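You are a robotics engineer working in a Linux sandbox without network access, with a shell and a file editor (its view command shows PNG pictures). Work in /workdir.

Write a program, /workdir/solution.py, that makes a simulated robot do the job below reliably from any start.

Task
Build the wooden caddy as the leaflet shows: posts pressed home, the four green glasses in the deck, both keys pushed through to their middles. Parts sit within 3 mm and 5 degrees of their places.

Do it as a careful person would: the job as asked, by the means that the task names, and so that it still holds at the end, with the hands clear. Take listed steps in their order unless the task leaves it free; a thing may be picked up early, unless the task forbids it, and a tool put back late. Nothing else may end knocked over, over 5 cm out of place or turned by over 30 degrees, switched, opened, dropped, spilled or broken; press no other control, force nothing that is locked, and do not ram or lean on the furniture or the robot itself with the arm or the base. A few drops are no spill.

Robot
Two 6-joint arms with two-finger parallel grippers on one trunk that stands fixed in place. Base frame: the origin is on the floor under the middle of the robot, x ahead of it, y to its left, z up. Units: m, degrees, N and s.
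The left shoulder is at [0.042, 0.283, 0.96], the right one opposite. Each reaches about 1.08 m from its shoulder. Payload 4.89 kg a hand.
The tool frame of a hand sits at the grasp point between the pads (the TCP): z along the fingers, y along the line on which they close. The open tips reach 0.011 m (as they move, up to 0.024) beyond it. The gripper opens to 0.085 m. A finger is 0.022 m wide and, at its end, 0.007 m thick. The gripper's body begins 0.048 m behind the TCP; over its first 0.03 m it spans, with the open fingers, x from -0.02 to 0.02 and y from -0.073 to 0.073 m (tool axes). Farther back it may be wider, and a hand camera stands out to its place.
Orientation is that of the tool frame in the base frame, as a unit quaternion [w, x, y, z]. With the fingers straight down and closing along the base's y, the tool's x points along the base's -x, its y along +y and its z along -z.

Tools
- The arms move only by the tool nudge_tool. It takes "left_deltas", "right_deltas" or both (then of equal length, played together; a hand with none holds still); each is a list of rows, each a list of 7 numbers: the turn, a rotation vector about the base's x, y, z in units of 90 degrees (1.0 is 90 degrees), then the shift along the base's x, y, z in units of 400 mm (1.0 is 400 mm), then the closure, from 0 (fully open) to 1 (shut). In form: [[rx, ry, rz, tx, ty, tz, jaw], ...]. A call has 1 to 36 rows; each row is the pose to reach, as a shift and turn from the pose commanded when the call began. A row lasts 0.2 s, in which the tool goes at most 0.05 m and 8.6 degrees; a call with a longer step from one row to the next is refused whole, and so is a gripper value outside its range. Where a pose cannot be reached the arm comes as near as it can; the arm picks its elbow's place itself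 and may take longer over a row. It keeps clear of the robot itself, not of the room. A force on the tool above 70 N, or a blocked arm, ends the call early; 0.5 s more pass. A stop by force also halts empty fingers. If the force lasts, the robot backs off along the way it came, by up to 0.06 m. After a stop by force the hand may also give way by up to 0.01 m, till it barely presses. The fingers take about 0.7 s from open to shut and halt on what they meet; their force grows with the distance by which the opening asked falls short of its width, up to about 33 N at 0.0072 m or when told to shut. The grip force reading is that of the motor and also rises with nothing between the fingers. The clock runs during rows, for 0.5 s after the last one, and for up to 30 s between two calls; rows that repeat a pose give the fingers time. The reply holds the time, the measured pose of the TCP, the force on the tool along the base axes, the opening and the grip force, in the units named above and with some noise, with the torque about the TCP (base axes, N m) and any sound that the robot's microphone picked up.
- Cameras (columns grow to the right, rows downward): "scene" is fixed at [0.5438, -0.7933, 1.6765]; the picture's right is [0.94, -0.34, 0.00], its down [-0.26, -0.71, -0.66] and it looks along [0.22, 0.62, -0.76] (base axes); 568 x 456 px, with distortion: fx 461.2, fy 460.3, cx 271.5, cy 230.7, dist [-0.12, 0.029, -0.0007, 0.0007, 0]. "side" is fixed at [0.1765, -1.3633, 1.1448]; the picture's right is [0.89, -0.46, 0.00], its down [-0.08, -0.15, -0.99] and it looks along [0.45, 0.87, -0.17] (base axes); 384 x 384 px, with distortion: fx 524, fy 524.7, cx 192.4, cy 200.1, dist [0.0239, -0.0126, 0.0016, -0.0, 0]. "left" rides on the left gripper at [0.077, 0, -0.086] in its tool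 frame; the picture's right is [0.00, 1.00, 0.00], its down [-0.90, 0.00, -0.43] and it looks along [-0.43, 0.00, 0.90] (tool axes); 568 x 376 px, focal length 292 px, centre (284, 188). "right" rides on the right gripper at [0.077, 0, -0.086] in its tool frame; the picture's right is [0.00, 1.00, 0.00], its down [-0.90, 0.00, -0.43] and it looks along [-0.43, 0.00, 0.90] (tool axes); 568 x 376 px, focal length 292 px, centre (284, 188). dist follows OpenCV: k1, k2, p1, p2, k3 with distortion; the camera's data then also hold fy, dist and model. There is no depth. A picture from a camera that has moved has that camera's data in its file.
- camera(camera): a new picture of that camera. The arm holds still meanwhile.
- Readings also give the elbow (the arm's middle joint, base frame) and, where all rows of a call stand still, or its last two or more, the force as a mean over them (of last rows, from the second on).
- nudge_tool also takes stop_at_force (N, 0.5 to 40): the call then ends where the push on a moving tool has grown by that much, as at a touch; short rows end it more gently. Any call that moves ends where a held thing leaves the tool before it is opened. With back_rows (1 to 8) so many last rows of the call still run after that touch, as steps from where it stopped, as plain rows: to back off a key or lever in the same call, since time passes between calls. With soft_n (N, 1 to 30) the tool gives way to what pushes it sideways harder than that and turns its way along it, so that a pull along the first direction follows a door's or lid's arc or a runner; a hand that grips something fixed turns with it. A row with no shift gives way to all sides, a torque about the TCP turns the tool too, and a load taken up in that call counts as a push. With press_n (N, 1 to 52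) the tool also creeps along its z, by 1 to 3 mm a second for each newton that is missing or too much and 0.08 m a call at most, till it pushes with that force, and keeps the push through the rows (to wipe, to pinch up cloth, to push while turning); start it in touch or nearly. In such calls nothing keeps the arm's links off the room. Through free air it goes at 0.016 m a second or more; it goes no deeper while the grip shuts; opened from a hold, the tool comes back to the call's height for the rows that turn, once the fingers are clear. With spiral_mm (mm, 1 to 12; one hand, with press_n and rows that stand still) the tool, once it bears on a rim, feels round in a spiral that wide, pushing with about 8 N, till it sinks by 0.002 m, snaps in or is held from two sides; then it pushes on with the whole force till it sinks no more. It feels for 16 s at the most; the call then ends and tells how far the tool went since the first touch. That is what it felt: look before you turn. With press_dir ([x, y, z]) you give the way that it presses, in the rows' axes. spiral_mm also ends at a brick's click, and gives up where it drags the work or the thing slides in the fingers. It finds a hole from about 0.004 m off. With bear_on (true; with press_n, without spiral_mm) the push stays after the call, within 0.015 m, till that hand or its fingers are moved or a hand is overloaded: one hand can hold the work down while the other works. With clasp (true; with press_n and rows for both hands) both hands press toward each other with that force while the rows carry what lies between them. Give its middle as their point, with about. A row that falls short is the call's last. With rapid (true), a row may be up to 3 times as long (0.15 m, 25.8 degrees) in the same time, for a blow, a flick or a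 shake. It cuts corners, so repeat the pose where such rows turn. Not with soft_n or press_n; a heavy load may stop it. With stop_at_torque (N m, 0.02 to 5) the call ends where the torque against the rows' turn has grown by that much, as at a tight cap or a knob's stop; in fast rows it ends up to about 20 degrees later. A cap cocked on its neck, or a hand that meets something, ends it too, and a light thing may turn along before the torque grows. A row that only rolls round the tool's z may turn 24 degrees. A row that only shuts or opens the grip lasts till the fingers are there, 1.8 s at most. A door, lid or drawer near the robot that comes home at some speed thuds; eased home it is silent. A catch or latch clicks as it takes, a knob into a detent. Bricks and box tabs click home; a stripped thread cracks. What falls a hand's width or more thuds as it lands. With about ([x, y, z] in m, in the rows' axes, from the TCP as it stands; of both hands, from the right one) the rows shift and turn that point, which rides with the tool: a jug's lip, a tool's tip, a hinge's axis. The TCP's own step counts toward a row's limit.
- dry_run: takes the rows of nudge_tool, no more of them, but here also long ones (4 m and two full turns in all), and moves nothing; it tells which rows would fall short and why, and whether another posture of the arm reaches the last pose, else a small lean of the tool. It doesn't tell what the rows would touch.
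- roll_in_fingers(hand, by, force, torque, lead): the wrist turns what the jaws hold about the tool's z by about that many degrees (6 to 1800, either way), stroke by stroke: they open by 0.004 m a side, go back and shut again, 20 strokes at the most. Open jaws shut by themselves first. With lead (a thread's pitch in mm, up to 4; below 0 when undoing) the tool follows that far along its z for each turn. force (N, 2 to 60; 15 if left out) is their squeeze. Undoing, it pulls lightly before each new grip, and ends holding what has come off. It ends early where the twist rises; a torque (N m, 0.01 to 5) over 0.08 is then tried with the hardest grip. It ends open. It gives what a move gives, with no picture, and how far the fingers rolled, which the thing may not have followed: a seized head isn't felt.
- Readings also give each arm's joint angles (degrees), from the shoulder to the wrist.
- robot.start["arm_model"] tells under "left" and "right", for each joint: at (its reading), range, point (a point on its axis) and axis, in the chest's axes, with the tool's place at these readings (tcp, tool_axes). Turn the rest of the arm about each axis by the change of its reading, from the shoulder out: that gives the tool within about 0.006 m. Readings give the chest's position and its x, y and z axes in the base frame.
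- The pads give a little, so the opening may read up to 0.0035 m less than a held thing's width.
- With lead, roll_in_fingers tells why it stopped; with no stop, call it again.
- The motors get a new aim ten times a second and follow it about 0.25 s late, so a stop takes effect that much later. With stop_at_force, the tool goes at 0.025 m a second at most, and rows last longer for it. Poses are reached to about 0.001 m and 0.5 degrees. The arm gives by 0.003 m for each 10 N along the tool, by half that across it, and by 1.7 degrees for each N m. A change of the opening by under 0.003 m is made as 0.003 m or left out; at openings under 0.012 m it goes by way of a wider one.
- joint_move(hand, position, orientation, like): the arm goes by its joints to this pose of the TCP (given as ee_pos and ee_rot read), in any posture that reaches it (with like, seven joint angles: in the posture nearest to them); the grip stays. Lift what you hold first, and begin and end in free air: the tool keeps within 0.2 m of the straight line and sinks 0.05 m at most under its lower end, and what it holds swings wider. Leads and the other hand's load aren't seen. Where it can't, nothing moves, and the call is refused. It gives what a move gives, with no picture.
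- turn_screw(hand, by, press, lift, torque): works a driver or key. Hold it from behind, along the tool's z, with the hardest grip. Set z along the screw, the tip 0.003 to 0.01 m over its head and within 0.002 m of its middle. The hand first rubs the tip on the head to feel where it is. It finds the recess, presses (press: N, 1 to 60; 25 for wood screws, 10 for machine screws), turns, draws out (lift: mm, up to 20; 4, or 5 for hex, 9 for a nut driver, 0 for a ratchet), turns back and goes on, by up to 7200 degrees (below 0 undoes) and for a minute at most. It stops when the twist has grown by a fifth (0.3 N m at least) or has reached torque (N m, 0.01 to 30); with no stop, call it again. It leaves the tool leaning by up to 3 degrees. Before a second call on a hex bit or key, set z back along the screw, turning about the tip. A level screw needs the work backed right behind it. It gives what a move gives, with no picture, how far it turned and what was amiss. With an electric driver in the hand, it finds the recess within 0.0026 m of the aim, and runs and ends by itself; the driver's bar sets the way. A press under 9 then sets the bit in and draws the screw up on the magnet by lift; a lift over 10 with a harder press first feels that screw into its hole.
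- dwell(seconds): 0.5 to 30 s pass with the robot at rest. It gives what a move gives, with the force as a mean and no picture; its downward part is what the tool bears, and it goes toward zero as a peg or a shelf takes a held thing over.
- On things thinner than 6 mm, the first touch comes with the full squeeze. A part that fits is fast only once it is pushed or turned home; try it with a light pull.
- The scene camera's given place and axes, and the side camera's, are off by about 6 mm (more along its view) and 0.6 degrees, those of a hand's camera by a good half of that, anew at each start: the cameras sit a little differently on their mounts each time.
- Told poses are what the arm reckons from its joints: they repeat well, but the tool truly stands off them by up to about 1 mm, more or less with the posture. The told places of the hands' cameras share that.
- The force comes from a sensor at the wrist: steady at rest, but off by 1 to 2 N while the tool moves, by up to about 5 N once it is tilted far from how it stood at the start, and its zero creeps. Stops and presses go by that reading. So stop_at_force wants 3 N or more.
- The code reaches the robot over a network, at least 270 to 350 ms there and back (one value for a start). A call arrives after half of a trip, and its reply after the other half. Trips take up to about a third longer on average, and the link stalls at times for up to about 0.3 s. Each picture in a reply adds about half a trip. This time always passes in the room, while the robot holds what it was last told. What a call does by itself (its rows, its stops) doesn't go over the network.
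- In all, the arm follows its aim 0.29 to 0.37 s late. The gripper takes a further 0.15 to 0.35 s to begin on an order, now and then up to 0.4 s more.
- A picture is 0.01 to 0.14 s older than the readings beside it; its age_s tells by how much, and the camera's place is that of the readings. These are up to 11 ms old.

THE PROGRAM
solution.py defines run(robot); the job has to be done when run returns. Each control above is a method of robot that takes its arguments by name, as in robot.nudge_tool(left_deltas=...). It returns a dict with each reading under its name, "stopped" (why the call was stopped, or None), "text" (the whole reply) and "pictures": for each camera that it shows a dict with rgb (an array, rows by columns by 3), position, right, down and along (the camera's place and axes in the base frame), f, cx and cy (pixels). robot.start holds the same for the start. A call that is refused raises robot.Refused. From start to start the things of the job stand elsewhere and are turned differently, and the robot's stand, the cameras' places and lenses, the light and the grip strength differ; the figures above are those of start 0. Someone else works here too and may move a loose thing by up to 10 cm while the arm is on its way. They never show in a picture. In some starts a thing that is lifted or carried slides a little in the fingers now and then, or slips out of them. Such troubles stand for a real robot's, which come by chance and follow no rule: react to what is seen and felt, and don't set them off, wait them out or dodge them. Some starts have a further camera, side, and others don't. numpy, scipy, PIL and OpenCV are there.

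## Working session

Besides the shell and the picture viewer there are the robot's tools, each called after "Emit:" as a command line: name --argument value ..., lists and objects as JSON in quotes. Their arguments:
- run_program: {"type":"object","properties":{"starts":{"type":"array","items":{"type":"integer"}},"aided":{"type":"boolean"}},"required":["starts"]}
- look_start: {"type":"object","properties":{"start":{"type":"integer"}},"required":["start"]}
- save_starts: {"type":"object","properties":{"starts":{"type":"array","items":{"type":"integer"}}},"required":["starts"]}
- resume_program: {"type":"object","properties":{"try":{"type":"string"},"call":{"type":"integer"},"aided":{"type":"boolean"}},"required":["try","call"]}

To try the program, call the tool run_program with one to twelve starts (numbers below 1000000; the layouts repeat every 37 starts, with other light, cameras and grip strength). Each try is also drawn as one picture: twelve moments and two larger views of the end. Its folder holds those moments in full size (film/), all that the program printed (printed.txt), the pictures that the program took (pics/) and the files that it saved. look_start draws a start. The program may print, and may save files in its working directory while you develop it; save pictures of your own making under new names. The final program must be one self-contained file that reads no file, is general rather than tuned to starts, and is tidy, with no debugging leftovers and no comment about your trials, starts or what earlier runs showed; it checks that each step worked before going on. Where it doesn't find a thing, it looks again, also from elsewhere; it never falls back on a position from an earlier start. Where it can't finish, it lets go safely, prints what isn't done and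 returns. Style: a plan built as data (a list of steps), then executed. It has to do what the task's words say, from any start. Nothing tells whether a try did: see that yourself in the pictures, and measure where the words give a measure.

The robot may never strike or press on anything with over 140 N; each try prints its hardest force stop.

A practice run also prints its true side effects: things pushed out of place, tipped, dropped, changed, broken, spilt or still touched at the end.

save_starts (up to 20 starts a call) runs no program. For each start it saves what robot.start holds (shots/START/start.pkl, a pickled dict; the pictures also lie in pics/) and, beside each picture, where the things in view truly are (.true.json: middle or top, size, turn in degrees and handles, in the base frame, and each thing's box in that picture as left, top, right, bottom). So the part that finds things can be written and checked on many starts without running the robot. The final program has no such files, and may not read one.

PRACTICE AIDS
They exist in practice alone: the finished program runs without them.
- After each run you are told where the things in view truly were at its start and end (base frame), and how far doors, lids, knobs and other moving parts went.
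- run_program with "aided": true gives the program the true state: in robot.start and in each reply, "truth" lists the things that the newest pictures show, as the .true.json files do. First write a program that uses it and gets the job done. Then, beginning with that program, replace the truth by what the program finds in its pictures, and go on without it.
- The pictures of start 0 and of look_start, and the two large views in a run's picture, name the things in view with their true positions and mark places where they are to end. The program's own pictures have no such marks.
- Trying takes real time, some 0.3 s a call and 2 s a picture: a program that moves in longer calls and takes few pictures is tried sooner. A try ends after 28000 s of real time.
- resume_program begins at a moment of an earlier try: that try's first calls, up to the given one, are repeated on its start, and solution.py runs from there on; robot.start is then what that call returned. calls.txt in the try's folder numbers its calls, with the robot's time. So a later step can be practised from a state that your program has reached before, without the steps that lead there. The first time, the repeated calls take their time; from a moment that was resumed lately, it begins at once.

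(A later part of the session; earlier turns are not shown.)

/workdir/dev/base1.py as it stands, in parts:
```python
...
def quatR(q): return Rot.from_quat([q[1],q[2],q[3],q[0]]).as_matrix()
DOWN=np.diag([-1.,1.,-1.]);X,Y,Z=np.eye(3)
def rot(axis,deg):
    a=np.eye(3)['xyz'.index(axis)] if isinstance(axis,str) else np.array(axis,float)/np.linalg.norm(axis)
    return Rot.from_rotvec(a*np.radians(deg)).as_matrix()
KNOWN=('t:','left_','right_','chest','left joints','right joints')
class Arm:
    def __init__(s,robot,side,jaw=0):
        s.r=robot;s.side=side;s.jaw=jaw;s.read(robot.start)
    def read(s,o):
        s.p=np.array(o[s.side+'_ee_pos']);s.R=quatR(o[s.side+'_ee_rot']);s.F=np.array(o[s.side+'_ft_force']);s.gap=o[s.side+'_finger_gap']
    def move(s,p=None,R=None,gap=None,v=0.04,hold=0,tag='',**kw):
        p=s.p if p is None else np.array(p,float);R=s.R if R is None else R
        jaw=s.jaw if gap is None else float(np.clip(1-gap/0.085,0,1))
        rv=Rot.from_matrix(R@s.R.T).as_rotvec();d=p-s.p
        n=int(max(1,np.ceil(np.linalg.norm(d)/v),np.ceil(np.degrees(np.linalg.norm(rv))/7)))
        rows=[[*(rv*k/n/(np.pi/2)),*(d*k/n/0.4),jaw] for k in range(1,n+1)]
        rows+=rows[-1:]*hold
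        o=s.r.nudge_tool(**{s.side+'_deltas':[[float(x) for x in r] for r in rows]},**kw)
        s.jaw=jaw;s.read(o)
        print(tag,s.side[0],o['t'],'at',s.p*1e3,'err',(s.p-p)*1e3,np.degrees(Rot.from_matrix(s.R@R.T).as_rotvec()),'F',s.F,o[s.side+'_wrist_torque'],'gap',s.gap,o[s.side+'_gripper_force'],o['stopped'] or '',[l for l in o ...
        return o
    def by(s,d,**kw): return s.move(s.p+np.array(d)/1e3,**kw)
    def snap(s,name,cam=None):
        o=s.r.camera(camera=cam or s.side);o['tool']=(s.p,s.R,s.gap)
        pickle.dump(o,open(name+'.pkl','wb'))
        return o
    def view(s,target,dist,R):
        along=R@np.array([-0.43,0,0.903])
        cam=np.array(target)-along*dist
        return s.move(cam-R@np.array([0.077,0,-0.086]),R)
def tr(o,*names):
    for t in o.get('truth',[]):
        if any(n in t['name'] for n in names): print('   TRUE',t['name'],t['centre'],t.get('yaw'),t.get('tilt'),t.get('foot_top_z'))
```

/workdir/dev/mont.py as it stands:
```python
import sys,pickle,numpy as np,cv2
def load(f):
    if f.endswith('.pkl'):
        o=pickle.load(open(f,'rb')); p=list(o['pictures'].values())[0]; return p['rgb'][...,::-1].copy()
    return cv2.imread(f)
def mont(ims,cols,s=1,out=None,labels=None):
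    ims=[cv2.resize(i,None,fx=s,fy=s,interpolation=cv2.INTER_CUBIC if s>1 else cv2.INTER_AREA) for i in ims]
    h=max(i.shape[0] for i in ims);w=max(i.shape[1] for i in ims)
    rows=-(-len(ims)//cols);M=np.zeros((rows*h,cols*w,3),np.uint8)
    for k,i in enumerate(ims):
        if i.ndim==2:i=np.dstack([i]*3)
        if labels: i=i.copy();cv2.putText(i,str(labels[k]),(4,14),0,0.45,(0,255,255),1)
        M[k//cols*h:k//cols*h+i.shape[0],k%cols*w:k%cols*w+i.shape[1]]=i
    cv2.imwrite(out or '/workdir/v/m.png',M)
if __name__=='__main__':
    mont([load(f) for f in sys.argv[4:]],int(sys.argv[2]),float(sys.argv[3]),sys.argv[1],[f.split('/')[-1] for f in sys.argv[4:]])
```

```bash
cd /workdir; python3 - <<'E'
s=open('dev/base1.py').read()
s=s.replace("s.r=robot;s.side=side;s.jaw=jaw;s.read(robot.start)","s.r=robot;s.side=side;s.jaw=jaw;s.read(robot.start);s.p=s.mp;s.R=s.mR")
s=s.replace("s.p=np.array(o[s.side+'_ee_pos']);s.R=quatR(o[s.side+'_ee_rot']);s.F","s.mp=np.array(o[s.side+'_ee_pos']);s.mR=quatR(o[s.side+'_ee_rot']);s.F")
a=s.index("        print(tag");b=s.index("        return o\n    def by")
s=s[:a]+'''        if o['stopped'] and 'stop_at_force' in kw: s.p=s.p+d*((s.mp-s.p)@d)/(d@d)
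        elif 'press_n' in kw: s.p=s.mp
        else: s.p=p
        s.R=R
        if sync: print('sync',(s.mp-s.p)*1e3);s.p=s.mp
        ex=[l[:230 if 'press_n' in kw else 40] for l in o['text'].split('\\n') if not l.startswith(KNOWN)]
        if tag or ex: print(tag,s.side[0],o['t'],s.mp*1e3,'F',s.F,'g',s.gap,ex or '')
'''+s[b:]
s=s.replace("tag='',**kw","tag='',sync=False,**kw").replace("o['tool']=(s.p,s.R,s.gap)","o['tool']=(s.mp,s.mR,s.gap)")
open('dev/base2.py','w').write(s)
E
cat dev/base2.py > solution.py; cat >> solution.py <<'E'
def run(robot):
    L=Arm(robot,'left');R=Arm(robot,'right')
    G=rot('y',45)@DOWN
    for k,(py,my) in enumerate([(0.297,-0.055),(0.375,0.215)]):
        post=np.array([0.568,py,0.778])
        g=post+[0.01,0,0.0175]
        L.move(g+[0,0,.17],G,gap=0.055)
        L.move(g+[0,0,.04],G)
        L.move(g,G,v=0.005,stop_at_force=5)
        L.move(gap=0)
        rel=L.mR.T@(post-L.mp);relR=L.mR.T@np.array([-Z,Y,X]).T
        L.by([0,0,140])
        W=np.array([-Y,X,Z]).T
        Rt=W@relR.T;home=np.array([0.70,my,0.789+0.073])-Rt@rel
        L.move([0.66,0.3,0.95],Rt)
        L.move(home+Z*.05,Rt)
        L.move(home+Z*.016+[[.002,-.001,0],[-.001,.002,0]][k],Rt,tag='over');print(home);L.snap(f'over{k}')
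        L.move(hold=3,press_n=30,spiral_mm=4,press_dir=[0,0,-1],tag='spiral')
        tr(L.snap(f'in{k}'),'post','base')
        L.move(gap=0.06,tag='open');L.move(L.p-L.R[:,2]*.06,sync=True)
        tr(L.snap(f'rel{k}'),'post')
        L.move([L.p[0],L.p[1],1.02]);L.move([0.6,0.3,1.03],DOWN)
    V=rot('y',25.5)@DOWN
    R.view([.7,-.055,.948],.14,V);R.snap('top0');R.view([.7,.215,.948],.14,V);R.snap('top1')
E
cat >> solution.py <<'E'
E
sed -i 's/^    V=rot(.y.,25.5)@DOWN/    L.move([.5,.5,1.05]);V=rot("y",25.5)@DOWN/' solution.py
cat >> solution.py <<'E'
    C=rot('z',90)@DOWN
    def plank(name,x,z,gap,zhome):
        R.move([x,.08,1.02],C,gap=gap);R.move([x,.08,z+.04]);R.move([x,.08,z],v=.005,stop_at_force=5);R.move(gap=0,tag='close')
        R.move([x,.08,.99]);R.move([.7,.08,.99]);R.move([.7,.08,z+.173],tag='over');tr(R.snap(name+'over'),name)
        R.move([.7,.08,zhome-.004],v=.005,stop_at_force=5,tag='lower');print(zhome)
        if R.mp[2]>zhome+.004:
            R.move(hold=3,press_n=8,spiral_mm=4,tag='spiral');R.move([*R.p[:2],zhome-.004],v=.005,stop_at_force=5,tag='lower')
        tr(R.snap(name+'in'),name,'base')
        R.move(gap=gap);R.by([0,0,40],sync=True);R.move([.7,.08,1.02])
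    plank('deck',.585,.793,.08,.793+.036)
    for k,(g,y) in enumerate([((.641,-.129),.087),((.715,-.214),-.087)]):
        R.move([*g,1.05],C,gap=.075);R.move([*g,.88]);R.snap(f'gpre{k}');R.move([*g,.834],v=.01);R.move(gap=0,tag='close');R.move([*g,1.04]);tr(R.snap(f'gheld{k}'),'green')
        D=C if y>0 else rot('z',-90)@DOWN
        if y<0: R.move(R=DOWN)
        R.move([.7,.08+y,1.04],D);R.move([.7,.08+y,.895]);R.snap(f'gover{k}');R.move([.7,.08+y,.85],v=.003,stop_at_force=4,tag='glass');R.move(gap=.07);R.move([.7,.08+y,1.04]);tr(R.snap(f'gin{k}'),'green')
        if y<0: R.move(R=DOWN)
    plank('handle',.505,.797,.055,.797+.132)
    R.move([.5,-.35,1.05],DOWN)
    K=rot('y',-30)@DOWN
    for k,(ky,my) in enumerate([(.305,.215),(.365,-.055)]):
        key=np.array([.74,ky,.784]);g=key+[-.038,0,.017]
        L.move(g+Z*.2,K,gap=.03);L.move(g+Z*.03);L.snap(f'kpre{k}');L.move(g,v=.005,stop_at_force=5);L.move(gap=0,tag='close')
        L.move(g+Z*.2);tr(L.snap(f'kheld{k}'),'key')
        home=np.array([.7,my,.9285])+g-key
        L.move(home+[-.06,0,.06]);L.move(home+[-.06,0,0]);L.snap(f'kfar{k}');L.move(home+[-.043,0,0]);tr(L.snap(f'kover{k}'),'key');print(home)
        for i in range(11):
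            L.by([4 if i else 5,0,0],hold=2,tag='kstep')
            if abs(L.F[0])>5: break
        tr(L.snap(f'kin{k}'),'key','handle','post')
        L.move(gap=.03);L.by([-30,0,60]);L.move([.6,.3,1.03])
    tr(L.snap('end','scene'),'')
E
```

```text
(no output)
```

Emit:
run_program --starts '[4]' --aided true

```text
start 4: the program ran to its end; ended at 274 s after 151 calls; force stops 0; side effects: none; picture: runs/005_start4/film.png
truly, at the start (base frame, m): pale key middle [0.74, 0.365, 0.784], turned -90.0 degrees; pale key middle [0.74, 0.305, 0.784], turned -90.0 degrees; caddy deck middle [0.585, 0.08, 0.783], turned -90.0 degrees; caddy handle middle [0.505, 0.08, 0.785], turned -90.0 degrees; green shot glass middle [0.47, -0.215, 0.801], turned -37.0 degrees; green shot glass middle [0.641, -0.129, 0.801], turned 161.0 degrees; green shot glass middle [0.565, -0.307, 0.781], turned -37.0 degrees; green shot glass middle [0.715, -0.214, 0.801], turned -16.0 degrees; caddy post middle [0.568, 0.375, 0.778], turned 2.0 degrees; caddy post middle [0.568, 0.297, 0.778], turned 2.0 degrees; kitchen scale tare button middle [0.744, 0.495, 0.779], slid to -0.0 (shut 0.0, open 0.002); caddy base middle [0.7, 0.08, 0.779], turned -90.0 degrees; long grey work board middle [0.63, 0.08, 0.769], turned -90.0 degrees; table carton top flap middle [0.855, 0.26, 0.828], turned to -0.0 degrees (shut 0.0, open 100.0); table carton front wall middle [0.829, 0.26, 0.795], turned to -0.0 degrees (shut 0.0, open 90.0); caddy leaflet middle [0.932, -0.314, 0.893], turned -92.0 degrees
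truly, at the end (base frame, m): pale key middle [0.529, -0.08, 0.774], turned 51.0 degrees; pale key middle [0.64, 0.241, 0.774], turned -20.0 degrees; caddy deck middle [0.582, 0.08, 0.783], turned -92.0 degrees; caddy handle middle [0.701, 0.08, 0.931], turned -91.0 degrees; green shot glass middle [0.47, -0.215, 0.801], turned -37.0 degrees; green shot glass middle [0.594, -0.122, 0.79], turned 91.0 degrees; green shot glass middle [0.565, -0.307, 0.781], turned -37.0 degrees; green shot glass middle [0.644, 0.005, 0.803], turned -65.0 degrees; caddy post middle [0.704, 0.216, 0.862], turned -91.0 degrees; caddy post middle [0.698, -0.056, 0.862], turned -91.0 degrees; table carton top flap middle [0.855, 0.26, 0.828], turned to -0.0 degrees (shut 0.0, open 100.0); table carton front wall middle [0.829, 0.26, 0.795], turned to -0.0 degrees (shut 0.0, open 90.0); long grey work board middle [0.63, 0.08, 0.769], turned -90.0 degrees; caddy base middle [0.701, 0.08, 0.779], turned -91.0 degrees; kitchen scale tare button middle [0.744, 0.495, 0.779], slid to -0.0 (shut 0.0, open 0.002); table carton slotted tuck middle [0.882, 0.26, 0.818], turned to 0.0 degrees (shut 0.0, open 80.0)
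truly, parts that move: kitchen scale tare button slides from 0 (shut) to 2 (open) mm: -0 at the start, -0 to -0 on the way, -0 at the end; table carton top flap turns from 0 (shut) to 100 (open) degrees: -0 at the start, -0 to -0 on the way, -0 at the end; table carton front wall turns from 0 (shut) to 90 (open) degrees: -0 at the start, -0 to -0 on the way, -0 at the end; table carton slotted tuck turns from 0 (shut) to 80 (open) degrees: 0 at the start, 0 to 0 on the way, 0 at the end
heard: thud']
close l 240.5 [702.5 365.1 800.9] F [-0.5 -0.1  0.2] g 0.0099 
   TRUE pale key [0.74, 0.365, 0.984] -91.0 0 [0.979, 0.989]
   TRUE pale key [0.64, 0.241, 0.774] -20.0 0 [0.769, 0.779]
   TRUE pale key [0.657, -0.055, 0.928] -91.0 0 [0.923, 0.933]
   TRUE pale key [0.64, 0.241, 0.774] -20.0 0 [0.769, 0.779]
[ 0.66 -0.05  0.95]
kstep l 251.2 [624.2 -55.1 945.5] F [-2.4 -0.8 -0.3] g 0.0099 
kstep l 252.7 [627.7 -55.  946. ] F [-2.7 -1.5  1.8] g 0.0099 
kstep l 254.3 [631.5 -55.1 946.5] F [-2.7 -0.5  2.3] g 0.0099 
kstep l 255.9 [635.9 -55.2 946.5] F [-2.3  0.2  2.5] g 0.0099 
kstep l 257.4 [640.  -55.2 946.6] F [-2.4 -0.4  1.9] g 0.0099 
kstep l 259.0 [643.8 -54.7 945.8] F [-1.9 -0.6  1.8] g 0.0099 
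kstep l 260.6 [648.2 -54.7 944.4] F [-1.2  0.  -0.8] g 0.0099 
kstep l 262.1 [652.4 -54.8 945.1] F [-2.1  0.3 -0.5] g 0.0099 
kstep l 263.7 [656.2 -54.8 945.5] F [-1.6  0.5 -0.9] g 0.0099 
kstep l 265.2 [660.6 -55.  945.4] F [-1.5 -0.1 -0.9] g 0.0099 
kstep l 266.9 [664.1 -54.6 945.7] F [-1.5  0.4 -0.7] g 0.0099 
   TRUE pale key [0.702, -0.054, 0.93] -91.0 2 [0.924, 0.936]
   TRUE pale key [0.64, 0.241, 0.774] -20.0 0 [0.769, 0.779]
   TRUE caddy handle [0.747, 0.079, 0.934] -90.0 20 [0.911, 0.956]
   TRUE caddy post [0.731, 0.215, 0.868] -91.0 16 [0.778, 0.957]
   TRUE caddy post [0.725, -0.057, 0.868] -91.0 16 [0.778, 0.957]
 l 269.0 [664.1 -54.6 944.6] F [-0.6  0.4 -0.6] g 0.0299 ['heard: thud']
   TRUE pale key [0.529, -0.08, 0.774] 51.0 0 [0.769, 0.779]
   TRUE pale key [0.64, 0.241, 0.774] -20.0 0 [0.769, 0.779]
   TRUE caddy deck [0.582, 0.08, 0.783] -92.0 0 [0.779, 0.787]
   TRUE caddy handle [0.701, 0.08, 0.931] -91.0 5 [0.911, 0.95]
   TRUE green shot glass [0.47, -0.215, 0.801] -37.0 0 [0.769, 0.833]
   TRUE green shot glass [0.594, -0.122, 0.79] 91.0 86 [0.759, 0.821]
   TRUE green shot glass [0.565, -0.307, 0.781] -37.0 86 [0.754, 0.808]
   TRUE green shot glass [0.644, 0.005, 0.803] -65.0 117 [0.76, 0.847]
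   TRUE caddy post [0.704, 0.216, 0.862] -91.0 0 [0.776, 0.948]
   TRUE caddy post [0.698, -0.056, 0.862] -91.0 0 [0.776, 0.948]
   TRUE table carton top flap [0.855, 0.26, 0.828] None None None
   TRUE table carton front wall [0.829, 0.26, 0.795] None None None
   TRUE long grey work board [0.63, 0.08, 0.769] -90.0 0 [0.76, 0.779]
   TRUE caddy base [0.701, 0.08, 0.779] -91.0 0 [0.769, 0.789]
   TRUE kitchen scale tare button [0.744, 0.495, 0.779] None None None
   TRUE table carton slotted tuck [0.882, 0.26, 0.818] None None None
```

```bash
cd /workdir; cat runs/005_start4/printed.txt | sed 's/  */ /g' | grep -v "TRUE green" | head -75
```

```text
over l 19.6 [702.1 -37.8 887.6] F [ 0.1 -0.7 -2.1] g 0.0299 
[ 0.7 -0.04 0.87]
spiral l 26.4 [699.3 -38.8 870.5] F [-0.1 -0.5 0.5] g 0.0299 ['the left tool went since the first touch: [-0.0027, -0.0012, -0.0141]', 'heard: snap', 'stopped in row 4 (left hand): it sank and bears again, or is held from two sides; the commanded pose is now the measured one']
 TRUE caddy post [0.568, 0.375, 0.778] 9.0 90 [0.769, 0.787]
 TRUE caddy post [0.699, -0.056, 0.862] -90.0 0 [0.776, 0.948]
 TRUE caddy base [0.7, 0.08, 0.779] -90.0 0 [0.769, 0.789]
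open l 28.9 [699.2 -38.9 870.5] F [ 0.1 -0.9 -1.9] g 0.0601 
sync [-0.04 -0.11 -0.95]
 TRUE caddy post [0.568, 0.375, 0.778] 8.0 90 [0.769, 0.787]
 TRUE caddy post [0.699, -0.056, 0.862] -90.0 0 [0.776, 0.948]
over l 53.9 [699.4 235.2 889.4] F [-0.1 -1.1 -2.6] g 0.0299 
[0.7 0.23 0.87]
spiral l 59.9 [699.8 234.4 871. ] F [ 0.6 -1.6 -1.3] g 0.0299 ['the left tool went since the first touch: [0.0004, -0.0009, -0.0136]', 'heard: snap', 'stopped in row 4 (left hand): it sank and bears again, or is held from two sides; the commanded pose is now the measured one']
 TRUE caddy post [0.7, 0.216, 0.862] -90.0 0 [0.776, 0.948]
 TRUE caddy post [0.7, -0.056, 0.862] -89.0 0 [0.776, 0.948]
 TRUE caddy base [0.7, 0.08, 0.779] -90.0 0 [0.769, 0.789]
open l 62.1 [700.3 235.7 870.7] F [ 0.1 -0.5 -1.7] g 0.0601 
sync [0.26 0.47 0.33]
 TRUE caddy post [0.7, 0.216, 0.862] -90.0 0 [0.776, 0.948]
 TRUE caddy post [0.7, -0.056, 0.862] -89.0 0 [0.776, 0.948]
 r 75.1 [731.8 -22.8 977.1] F [ 1.7 -0.6 -1.5] g 0.0853 ['right hand out of reach, approached as f']
 r 84.6 [ 584.8 -159. 807.2] F [-0.2 -0.2 0.6] g 0.0803 ['stopped in row 8 (right hand): the force']
close r 86.8 [ 584.6 -159.5 814.7] F [-3.7 -4.5 16.5] g 0.0 
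over r 92.3 [ 699.5 -158.7 965.6] F [0.1 0.4 0.1] g 0.0 
 TRUE caddy deck [0.585, 0.08, 0.783] -90.0 0 [0.779, 0.787]
lower r 99.6 [ 699.3 -158.8 824.3] F [0.3 0.2 0.1] g 0.0 
0.8290000000000001
 TRUE caddy deck [0.585, 0.08, 0.783] -90.0 0 [0.779, 0.787]
 TRUE caddy base [0.7, 0.08, 0.779] -90.0 0 [0.769, 0.789]
sync [ -0.6 -238.6 -1. ]
close r 114.5 [ 640.9 -129.1 834.3] F [ 0.2 -0.2 -0.1] g 0.0 
 r 119.9 [ 697.6 160.6 1039.1] F [-0.1 -0.2 0.2] g 0.0 ['right hand out of reach, approached as f']
glass r 125.7 [698.3 160.4 864.2] F [-0.3 -1.1 1.2] g 0.0 ['stopped in row 13 (right hand): the forc']
close r 140.1 [ 713.3 -220.6 834.3] F [-0.3 -0.4 0.5] g 0.0439 
glass r 155.6 [698.3 -13.8 864.6] F [-0.7 0.1 1.4] g 0.0439 ['stopped in row 13 (right hand): the forc']
close r 173.7 [502.8 73.2 797.2] F [-0.3 -0.2 0.3] g 0.0299 
over r 178.8 [697.8 73.2 970.1] F [ 0. 0.1 -0.4] g 0.0299 
 TRUE caddy handle [0.698, 0.08, 0.958] -90.0 0 [0.952, 0.964]
lower r 180.7 [698.1 72.7 965.6] F [ 0.6 -0.3 0.8] g 0.0299 ['stopped in row 3 (right hand): the force']
0.929
spiral r 183.7 [698.2 74.4 956.6] F [-0.1 -0.3 1.3] g 0.0299 ['the right tool went since the first touch: [-0.0002, 0.0013, -0.0077]', 'stopped in row 4 (right hand): it sank and bears again, or is held from two sides; the commanded pose is now the measured one']
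lower r 185.0 [698.3 74.4 956.3] F [-0.6 -0.2 1. ] g 0.0299 ['stopped in row 3 (right hand): the force']
 TRUE caddy handle [0.698, 0.081, 0.944] -90.0 5 [0.925, 0.963]
 TRUE caddy base [0.7, 0.08, 0.779] -90.0 0 [0.769, 0.789]
sync [ 0.3 0. -0.3]
close l 202.2 [702.8 305.3 800.5] F [-0.2 0.5 -0.1] g 0.0099 
 TRUE pale key [0.74, 0.365, 0.784] -90.0 0 [0.779, 0.789]
 TRUE pale key [0.74, 0.305, 0.984] -91.0 1 [0.979, 0.989]
 TRUE pale key [0.74, 0.365, 0.784] -90.0 0 [0.779, 0.789]
 TRUE pale key [0.656, 0.215, 0.929] -90.0 1 [0.923, 0.934]
[0.66 0.22 0.95]
kstep l 211.6 [624.1 214.7 945.7] F [-2.3 1. 0.1] g 0.0099 
kstep l 213.3 [628.1 215.1 945. ] F [-2. 0. -1.] g 0.0099 
kstep l 214.8 [632.2 215.5 945.4] F [-2.2 0.2 -0.7] g 0.0099 
kstep l 216.4 [636.1 215. 945.6] F [-1.6 0.8 -0.4] g 0.0099 
kstep l 217.9 [640.1 215.1 945.1] F [-1.7 0. -1. ] g 0.0099 
kstep l 219.5 [644.2 215.2 945.4] F [-2. 0.5 -0.5] g 0.0099 
kstep l 221.0 [648.5 215.1 945.4] F [-1.6 0.4 -0.6] g 0.0099 
kstep l 222.6 [652. 215.5 945.3] F [-1.8 -0.3 -0.5] g 0.0099 
kstep l 224.2 [656.5 215.4 945.4] F [-1.4 -0.1 -0.7] g 0.0099 
kstep l 225.7 [660.9 215.3 945.5] F [-1.9 0.2 -0.6] g 0.0099 
kstep l 227.3 [664.4 215.3 944.9] F [-1.8 0.6 -1. ] g 0.0099 
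 TRUE pale key [0.74, 0.365, 0.784] -90.0 0 [0.779, 0.789]
 TRUE pale key [0.702, 0.215, 0.928] -90.0 1 [0.923, 0.933]
 TRUE caddy handle [0.752, 0.081, 0.938] -89.0 21 [0.914, 0.961]
 TRUE caddy post [0.729, 0.216, 0.868] -90.0 17 [0.779, 0.957]
 TRUE caddy post [0.729, -0.056, 0.868] -89.0 17 [0.779, 0.957]
 l 229.3 [664.4 215.3 945.1] F [-1.2 0.5 -0.6] g 0.0299 ['heard: thud']
close l 240.5 [702.5 365.1 800.9] F [-0.5 -0.1 0.2] g 0.0099 
 TRUE pale key [0.74, 0.365, 0.984] -91.0 0 [0.979, 0.989]
 TRUE pale key [0.64, 0.241, 0.774] -20.0 0 [0.769, 0.779]
 TRUE pale key [0.657, -0.055, 0.928] -91.0 0 [0.923, 0.933]
 TRUE pale key [0.64, 0.241, 0.774] -20.0 0 [0.769, 0.779]
[ 0.66 -0.05 0.95]
kstep l 251.2 [624.2 -55.1 945.5] F [-2.4 -0.8 -0.3] g 0.0099 
```

View /workdir/runs/005_start4/film.png

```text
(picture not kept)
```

```bash
cd /workdir; sed -n '30,40p' runs/005_start4/calls.txt | tr '\n' ';'; python3 - <<'E'
s=open('solution.py').read()
a=s.index("    G=rot('y',45)");b=s.index("    C=rot('z',90)")
s=s[:a]+s[b:]
s=s.replace("    R.move([.5,-.35,1.05],DOWN)\n","""    R.move([.55,-.25,1.05],DOWN);H=rot('x',50)@DOWN
    R.move([.675,-.13,.85],H,gap=0);R.move([.675,-.088,.825]);R.move([.675,-.088,.80],v=.003,stop_at_force=4,tag='holdtouch');R.by([0,0,-10],hold=2,tag='hold');R.snap('hold')
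""").replace("abs(L.F[0])>5","abs(L.F[0])>12")
open('solution.py','w').write(s)
E
```

```text
30 63.7 s camera;31 65.4 s nudge_tool;32 69.4 s nudge_tool;33 71.5 s nudge_tool;34 73.5 s nudge_tool;35 73.8 s camera;36 75.1 s nudge_tool;37 75.4 s camera;38 79.3 s nudge_tool;39 82.2 s nudge_tool;40 84.6 s nudge_tool;
```

Emit:
resume_program --try "005_start4" --call 34 --aided true

```text
start 4: the program ran to its end; ended at 272 s after 117 calls; force stops 0; side effects: none; picture: runs/006_start4/film.png
truly, at the start (base frame, m): pale key middle [0.74, 0.365, 0.784], turned -90.0 degrees; pale key middle [0.74, 0.305, 0.784], turned -90.0 degrees; caddy deck middle [0.585, 0.08, 0.783], turned -90.0 degrees; caddy handle middle [0.505, 0.08, 0.785], turned -90.0 degrees; green shot glass middle [0.47, -0.215, 0.801], turned -37.0 degrees; green shot glass middle [0.641, -0.129, 0.801], turned 161.0 degrees; green shot glass middle [0.565, -0.307, 0.781], turned -37.0 degrees; green shot glass middle [0.715, -0.214, 0.801], turned -16.0 degrees; caddy post middle [0.568, 0.375, 0.778], turned 2.0 degrees; caddy post middle [0.568, 0.297, 0.778], turned 2.0 degrees; kitchen scale tare button middle [0.744, 0.495, 0.779], slid to -0.0 (shut 0.0, open 0.002); caddy base middle [0.7, 0.08, 0.779], turned -90.0 degrees; long grey work board middle [0.63, 0.08, 0.769], turned -90.0 degrees; table carton top flap middle [0.855, 0.26, 0.828], turned to -0.0 degrees (shut 0.0, open 100.0); table carton front wall middle [0.829, 0.26, 0.795], turned to -0.0 degrees (shut 0.0, open 90.0); caddy leaflet middle [0.932, -0.314, 0.893], turned -92.0 degrees
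truly, at the end (base frame, m): pale key middle [0.53, -0.113, 0.774], turned 0.0 degrees; pale key middle [0.638, 0.222, 0.785], turned -180.0 degrees; caddy deck middle [0.701, 0.094, 0.819], turned -90.0 degrees; caddy handle middle [0.502, 0.08, 0.785], turned -89.0 degrees; green shot glass middle [0.47, -0.215, 0.801], turned -37.0 degrees; green shot glass middle [0.692, 0.184, 0.839], turned 178.0 degrees; green shot glass middle [0.565, -0.307, 0.781], turned -37.0 degrees; green shot glass middle [0.697, 0.016, 0.839], turned -179.0 degrees; caddy post middle [0.702, 0.229, 0.862], turned -90.0 degrees; caddy post middle [0.702, -0.043, 0.862], turned -89.0 degrees; long grey work board middle [0.63, 0.08, 0.769], turned -90.0 degrees; caddy base middle [0.702, 0.093, 0.779], turned -90.0 degrees; table carton top flap middle [0.855, 0.26, 0.828], turned to -0.0 degrees (shut 0.0, open 100.0); table carton front wall middle [0.829, 0.26, 0.795], turned to -0.0 degrees (shut 0.0, open 90.0); caddy leaflet middle [0.932, -0.314, 0.893], turned -92.0 degrees; kitchen scale tare button middle [0.744, 0.495, 0.779], slid to -0.0 (shut 0.0, open 0.002)
truly, parts that move: kitchen scale tare button slides from 0 (shut) to 2 (open) mm: -0 at the start, -0 to -0 on the way, -0 at the end; table carton top flap turns from 0 (shut) to 100 (open) degrees: -0 at the start, -0 to -0 on the way, -0 at the end; table carton front wall turns from 0 (shut) to 90 (open) degrees: -0 at the start, -0 to -0 on the way, -0 at the end; table carton slotted tuck turns from 0 (shut) to 80 (open) degrees: 0 at the start, 0 to 0 on the way, 0 at the end
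 0.948]
close l 238.3 [702.3 364.8 800.6] F [-0.3  0.1 -0.2] g 0.0099 
   TRUE pale key [0.74, 0.365, 0.984] -90.0 0 [0.979, 0.989]
   TRUE pale key [0.699, 0.212, 0.872] -85.0 28 [0.864, 0.88]
   TRUE pale key [0.657, -0.055, 0.929] -90.0 0 [0.924, 0.934]
   TRUE pale key [0.699, 0.212, 0.872] -85.0 28 [0.864, 0.88]
[ 0.66 -0.05  0.95]
kstep l 249.1 [623.6 -55.3 945.8] F [-0.8  0.1 -1.3] g 0.0099 
kstep l 250.7 [627.7 -55.3 945.8] F [-2.5  0.1 -0.6] g 0.0099 
kstep l 252.3 [631.3 -55.3 945.6] F [-2.4  0.4 -0.6] g 0.0099 
kstep l 253.8 [635.6 -55.3 945.9] F [-2.4  0.4 -0.1] g 0.0099 
kstep l 255.3 [639.6 -55.4 945.3] F [-2.   0.3 -0.6] g 0.0099 
kstep l 256.9 [643.4 -55.4 945.6] F [-2.1  0.4 -0.5] g 0.0099 
kstep l 258.5 [647.6 -55.5 945.7] F [-2.   0.  -0.4] g 0.0099 
kstep l 260.0 [652.  -55.9 945.7] F [-1.7  0.5 -0.1] g 0.0099 
kstep l 261.5 [655.  -55.4 945.8] F [-2.9 -0.9 -0.1] g 0.0099 
kstep l 263.1 [658.6 -55.7 946.1] F [-4.1  0.6 -0.9] g 0.0099 
kstep l 264.6 [661.8 -55.6 946.1] F [-5.3  0.3  0.6] g 0.0099 
   TRUE pale key [0.7, -0.055, 0.929] -90.0 0 [0.924, 0.934]
   TRUE pale key [0.726, 0.213, 0.877] -79.0 31 [0.862, 0.891]
   TRUE caddy handle [0.502, 0.08, 0.785] -89.0 0 [0.779, 0.791]
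   TRUE caddy post [0.725, 0.229, 0.867] -90.0 14 [0.778, 0.957]
   TRUE caddy post [0.725, -0.043, 0.867] -90.0 14 [0.778, 0.957]
 l 267.1 [662.1 -55.3 946.3] F [-0.8  0.1 -0.6] g 0.0299 ['heard: thud']
   TRUE pale key [0.53, -0.113, 0.774] 0.0 90 [0.769, 0.779]
   TRUE pale key [0.638, 0.222, 0.785] -180.0 96 [0.768, 0.801]
   TRUE caddy deck [0.701, 0.094, 0.819] -90.0 0 [0.815, 0.823]
   TRUE caddy handle [0.502, 0.08, 0.785] -89.0 0 [0.779, 0.791]
   TRUE green shot glass [0.47, -0.215, 0.801] -37.0 0 [0.769, 0.833]
   TRUE green shot glass [0.692, 0.184, 0.839] 178.0 40 [0.798, 0.881]
   TRUE green shot glass [0.565, -0.307, 0.781] -37.0 86 [0.754, 0.808]
   TRUE green shot glass [0.697, 0.016, 0.839] -179.0 46 [0.794, 0.883]
   TRUE caddy post [0.702, 0.229, 0.862] -90.0 0 [0.776, 0.948]
   TRUE caddy post [0.702, -0.043, 0.862] -89.0 0 [0.776, 0.948]
   TRUE long grey work board [0.63, 0.08, 0.769] -90.0 0 [0.76, 0.779]
   TRUE caddy base [0.702, 0.093, 0.779] -90.0 0 [0.769, 0.789]
   TRUE table carton top flap [0.855, 0.26, 0.828] None None None
   TRUE table carton front wall [0.829, 0.26, 0.795] None None None
   TRUE caddy leaflet [0.932, -0.314, 0.893] -92.0 0 [0.76, 1.025]
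   TRUE kitchen scale tare button [0.744, 0.495, 0.779] None None None
```

```bash
cd /workdir; cat runs/006_start4/printed.txt | sed 's/  */ /g' | grep -v "0.47, -0.215\|0.565, -0.307\|kstep\|pale key" | head -36; r=runs/006_start4; python3 dev/mont.py v/a.png 3 1 $r/{deckover,gpre0,gheld0,gover0,gin0,gheld1,kpre1,kheld1,kover1}.pkl
```

```text
close r 84.3 [586.2 79.6 792.8] F [-0.3 0. 0.3] g 0.058 
over r 89.2 [700.7 79.4 965.3] F [ 0. 0. -0.5] g 0.058 
 TRUE caddy deck [0.701, 0.08, 0.956] -90.0 0 [0.952, 0.96]
lower r 96.6 [700.2 79.5 828.9] F [-1.1 0.2 1.2] g 0.058 ['stopped in row 29 (right hand): the forc']
0.8290000000000001
 TRUE caddy deck [0.7, 0.08, 0.819] -90.0 0 [0.815, 0.823]
 TRUE caddy base [0.7, 0.08, 0.779] -90.0 0 [0.769, 0.789]
sync [ 0.7 -0.5 -0.1]
close r 111.0 [ 641.2 -128.7 834.3] F [ 0. -0.3 0.3] g 0.0447 
 TRUE green shot glass [0.641, -0.129, 1.007] 161.0 0 [0.975, 1.039]
 TRUE green shot glass [0.715, -0.214, 0.801] -16.0 0 [0.769, 0.833]
 r 116.2 [ 697.4 158.6 1038.9] F [-0.5 -0.1 -0.6] g 0.0447 ['right hand out of reach, approached as f']
glass r 120.3 [697.9 158.2 888.5] F [-0.2 0.3 -0.2] g 0.0447 ['stopped in row 5 (right hand): the force']
 TRUE green shot glass [0.7, 0.172, 0.844] 156.0 28 [0.802, 0.887]
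 TRUE green shot glass [0.715, -0.214, 0.801] -16.0 0 [0.769, 0.833]
close r 135.5 [ 712.7 -222.5 834.5] F [-0.6 0. 0.4] g 0.0439 
 TRUE green shot glass [0.7, 0.172, 0.844] 156.0 28 [0.802, 0.887]
 TRUE green shot glass [0.713, -0.214, 1.007] -16.0 2 [0.974, 1.04]
glass r 149.3 [698.1 -15.6 888.3] F [-0.4 0.1 0.8] g 0.0439 ['stopped in row 5 (right hand): the force']
 TRUE green shot glass [0.7, 0.172, 0.844] 156.0 28 [0.802, 0.887]
 TRUE green shot glass [0.704, 0.002, 0.839] 166.0 44 [0.799, 0.879]
close r 167.4 [502.6 71.2 796.9] F [-0.5 -0.3 0. ] g 0.0299 
 r 169.0 [502.4 71.1 943.6] F [ 0.2 -0.9 -0.4] g 0.0 ['stopped in row 4 (right hand): the held ']
over r 172.1 [697.5 70.9 923.5] F [0. 0.1 0.4] g 0.0 
 TRUE caddy handle [0.502, 0.08, 0.785] -89.0 0 [0.779, 0.791]
lower r 175.3 [697.4 71.1 878.6] F [0. 0. 0.2] g 0.0 
0.929
 TRUE caddy handle [0.502, 0.08, 0.785] -89.0 0 [0.779, 0.791]
 TRUE caddy base [0.7, 0.08, 0.779] -90.0 0 [0.769, 0.789]
sync [ -2.5 -8.9 -46.5]
holdtouch r 189.5 [675.1 -90.1 824.9] F [ 4.1 -3.6 -4.7] g 0.0 ['stopped in row 3 (right hand): the force']
hold r 191.0 [674.2 -88.2 815.1] F [ 3.5 -2.8 -3. ] g 0.0 
close l 200.6 [701.8 304.6 801.2] F [-0.5 0. -0.3] g 0.0099 
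[0.66 0.22 0.95]
 TRUE caddy handle [0.502, 0.08, 0.785] -89.0 0 [0.779, 0.791]
 TRUE caddy post [0.702, 0.229, 0.862] -90.0 0 [0.776, 0.948]
```

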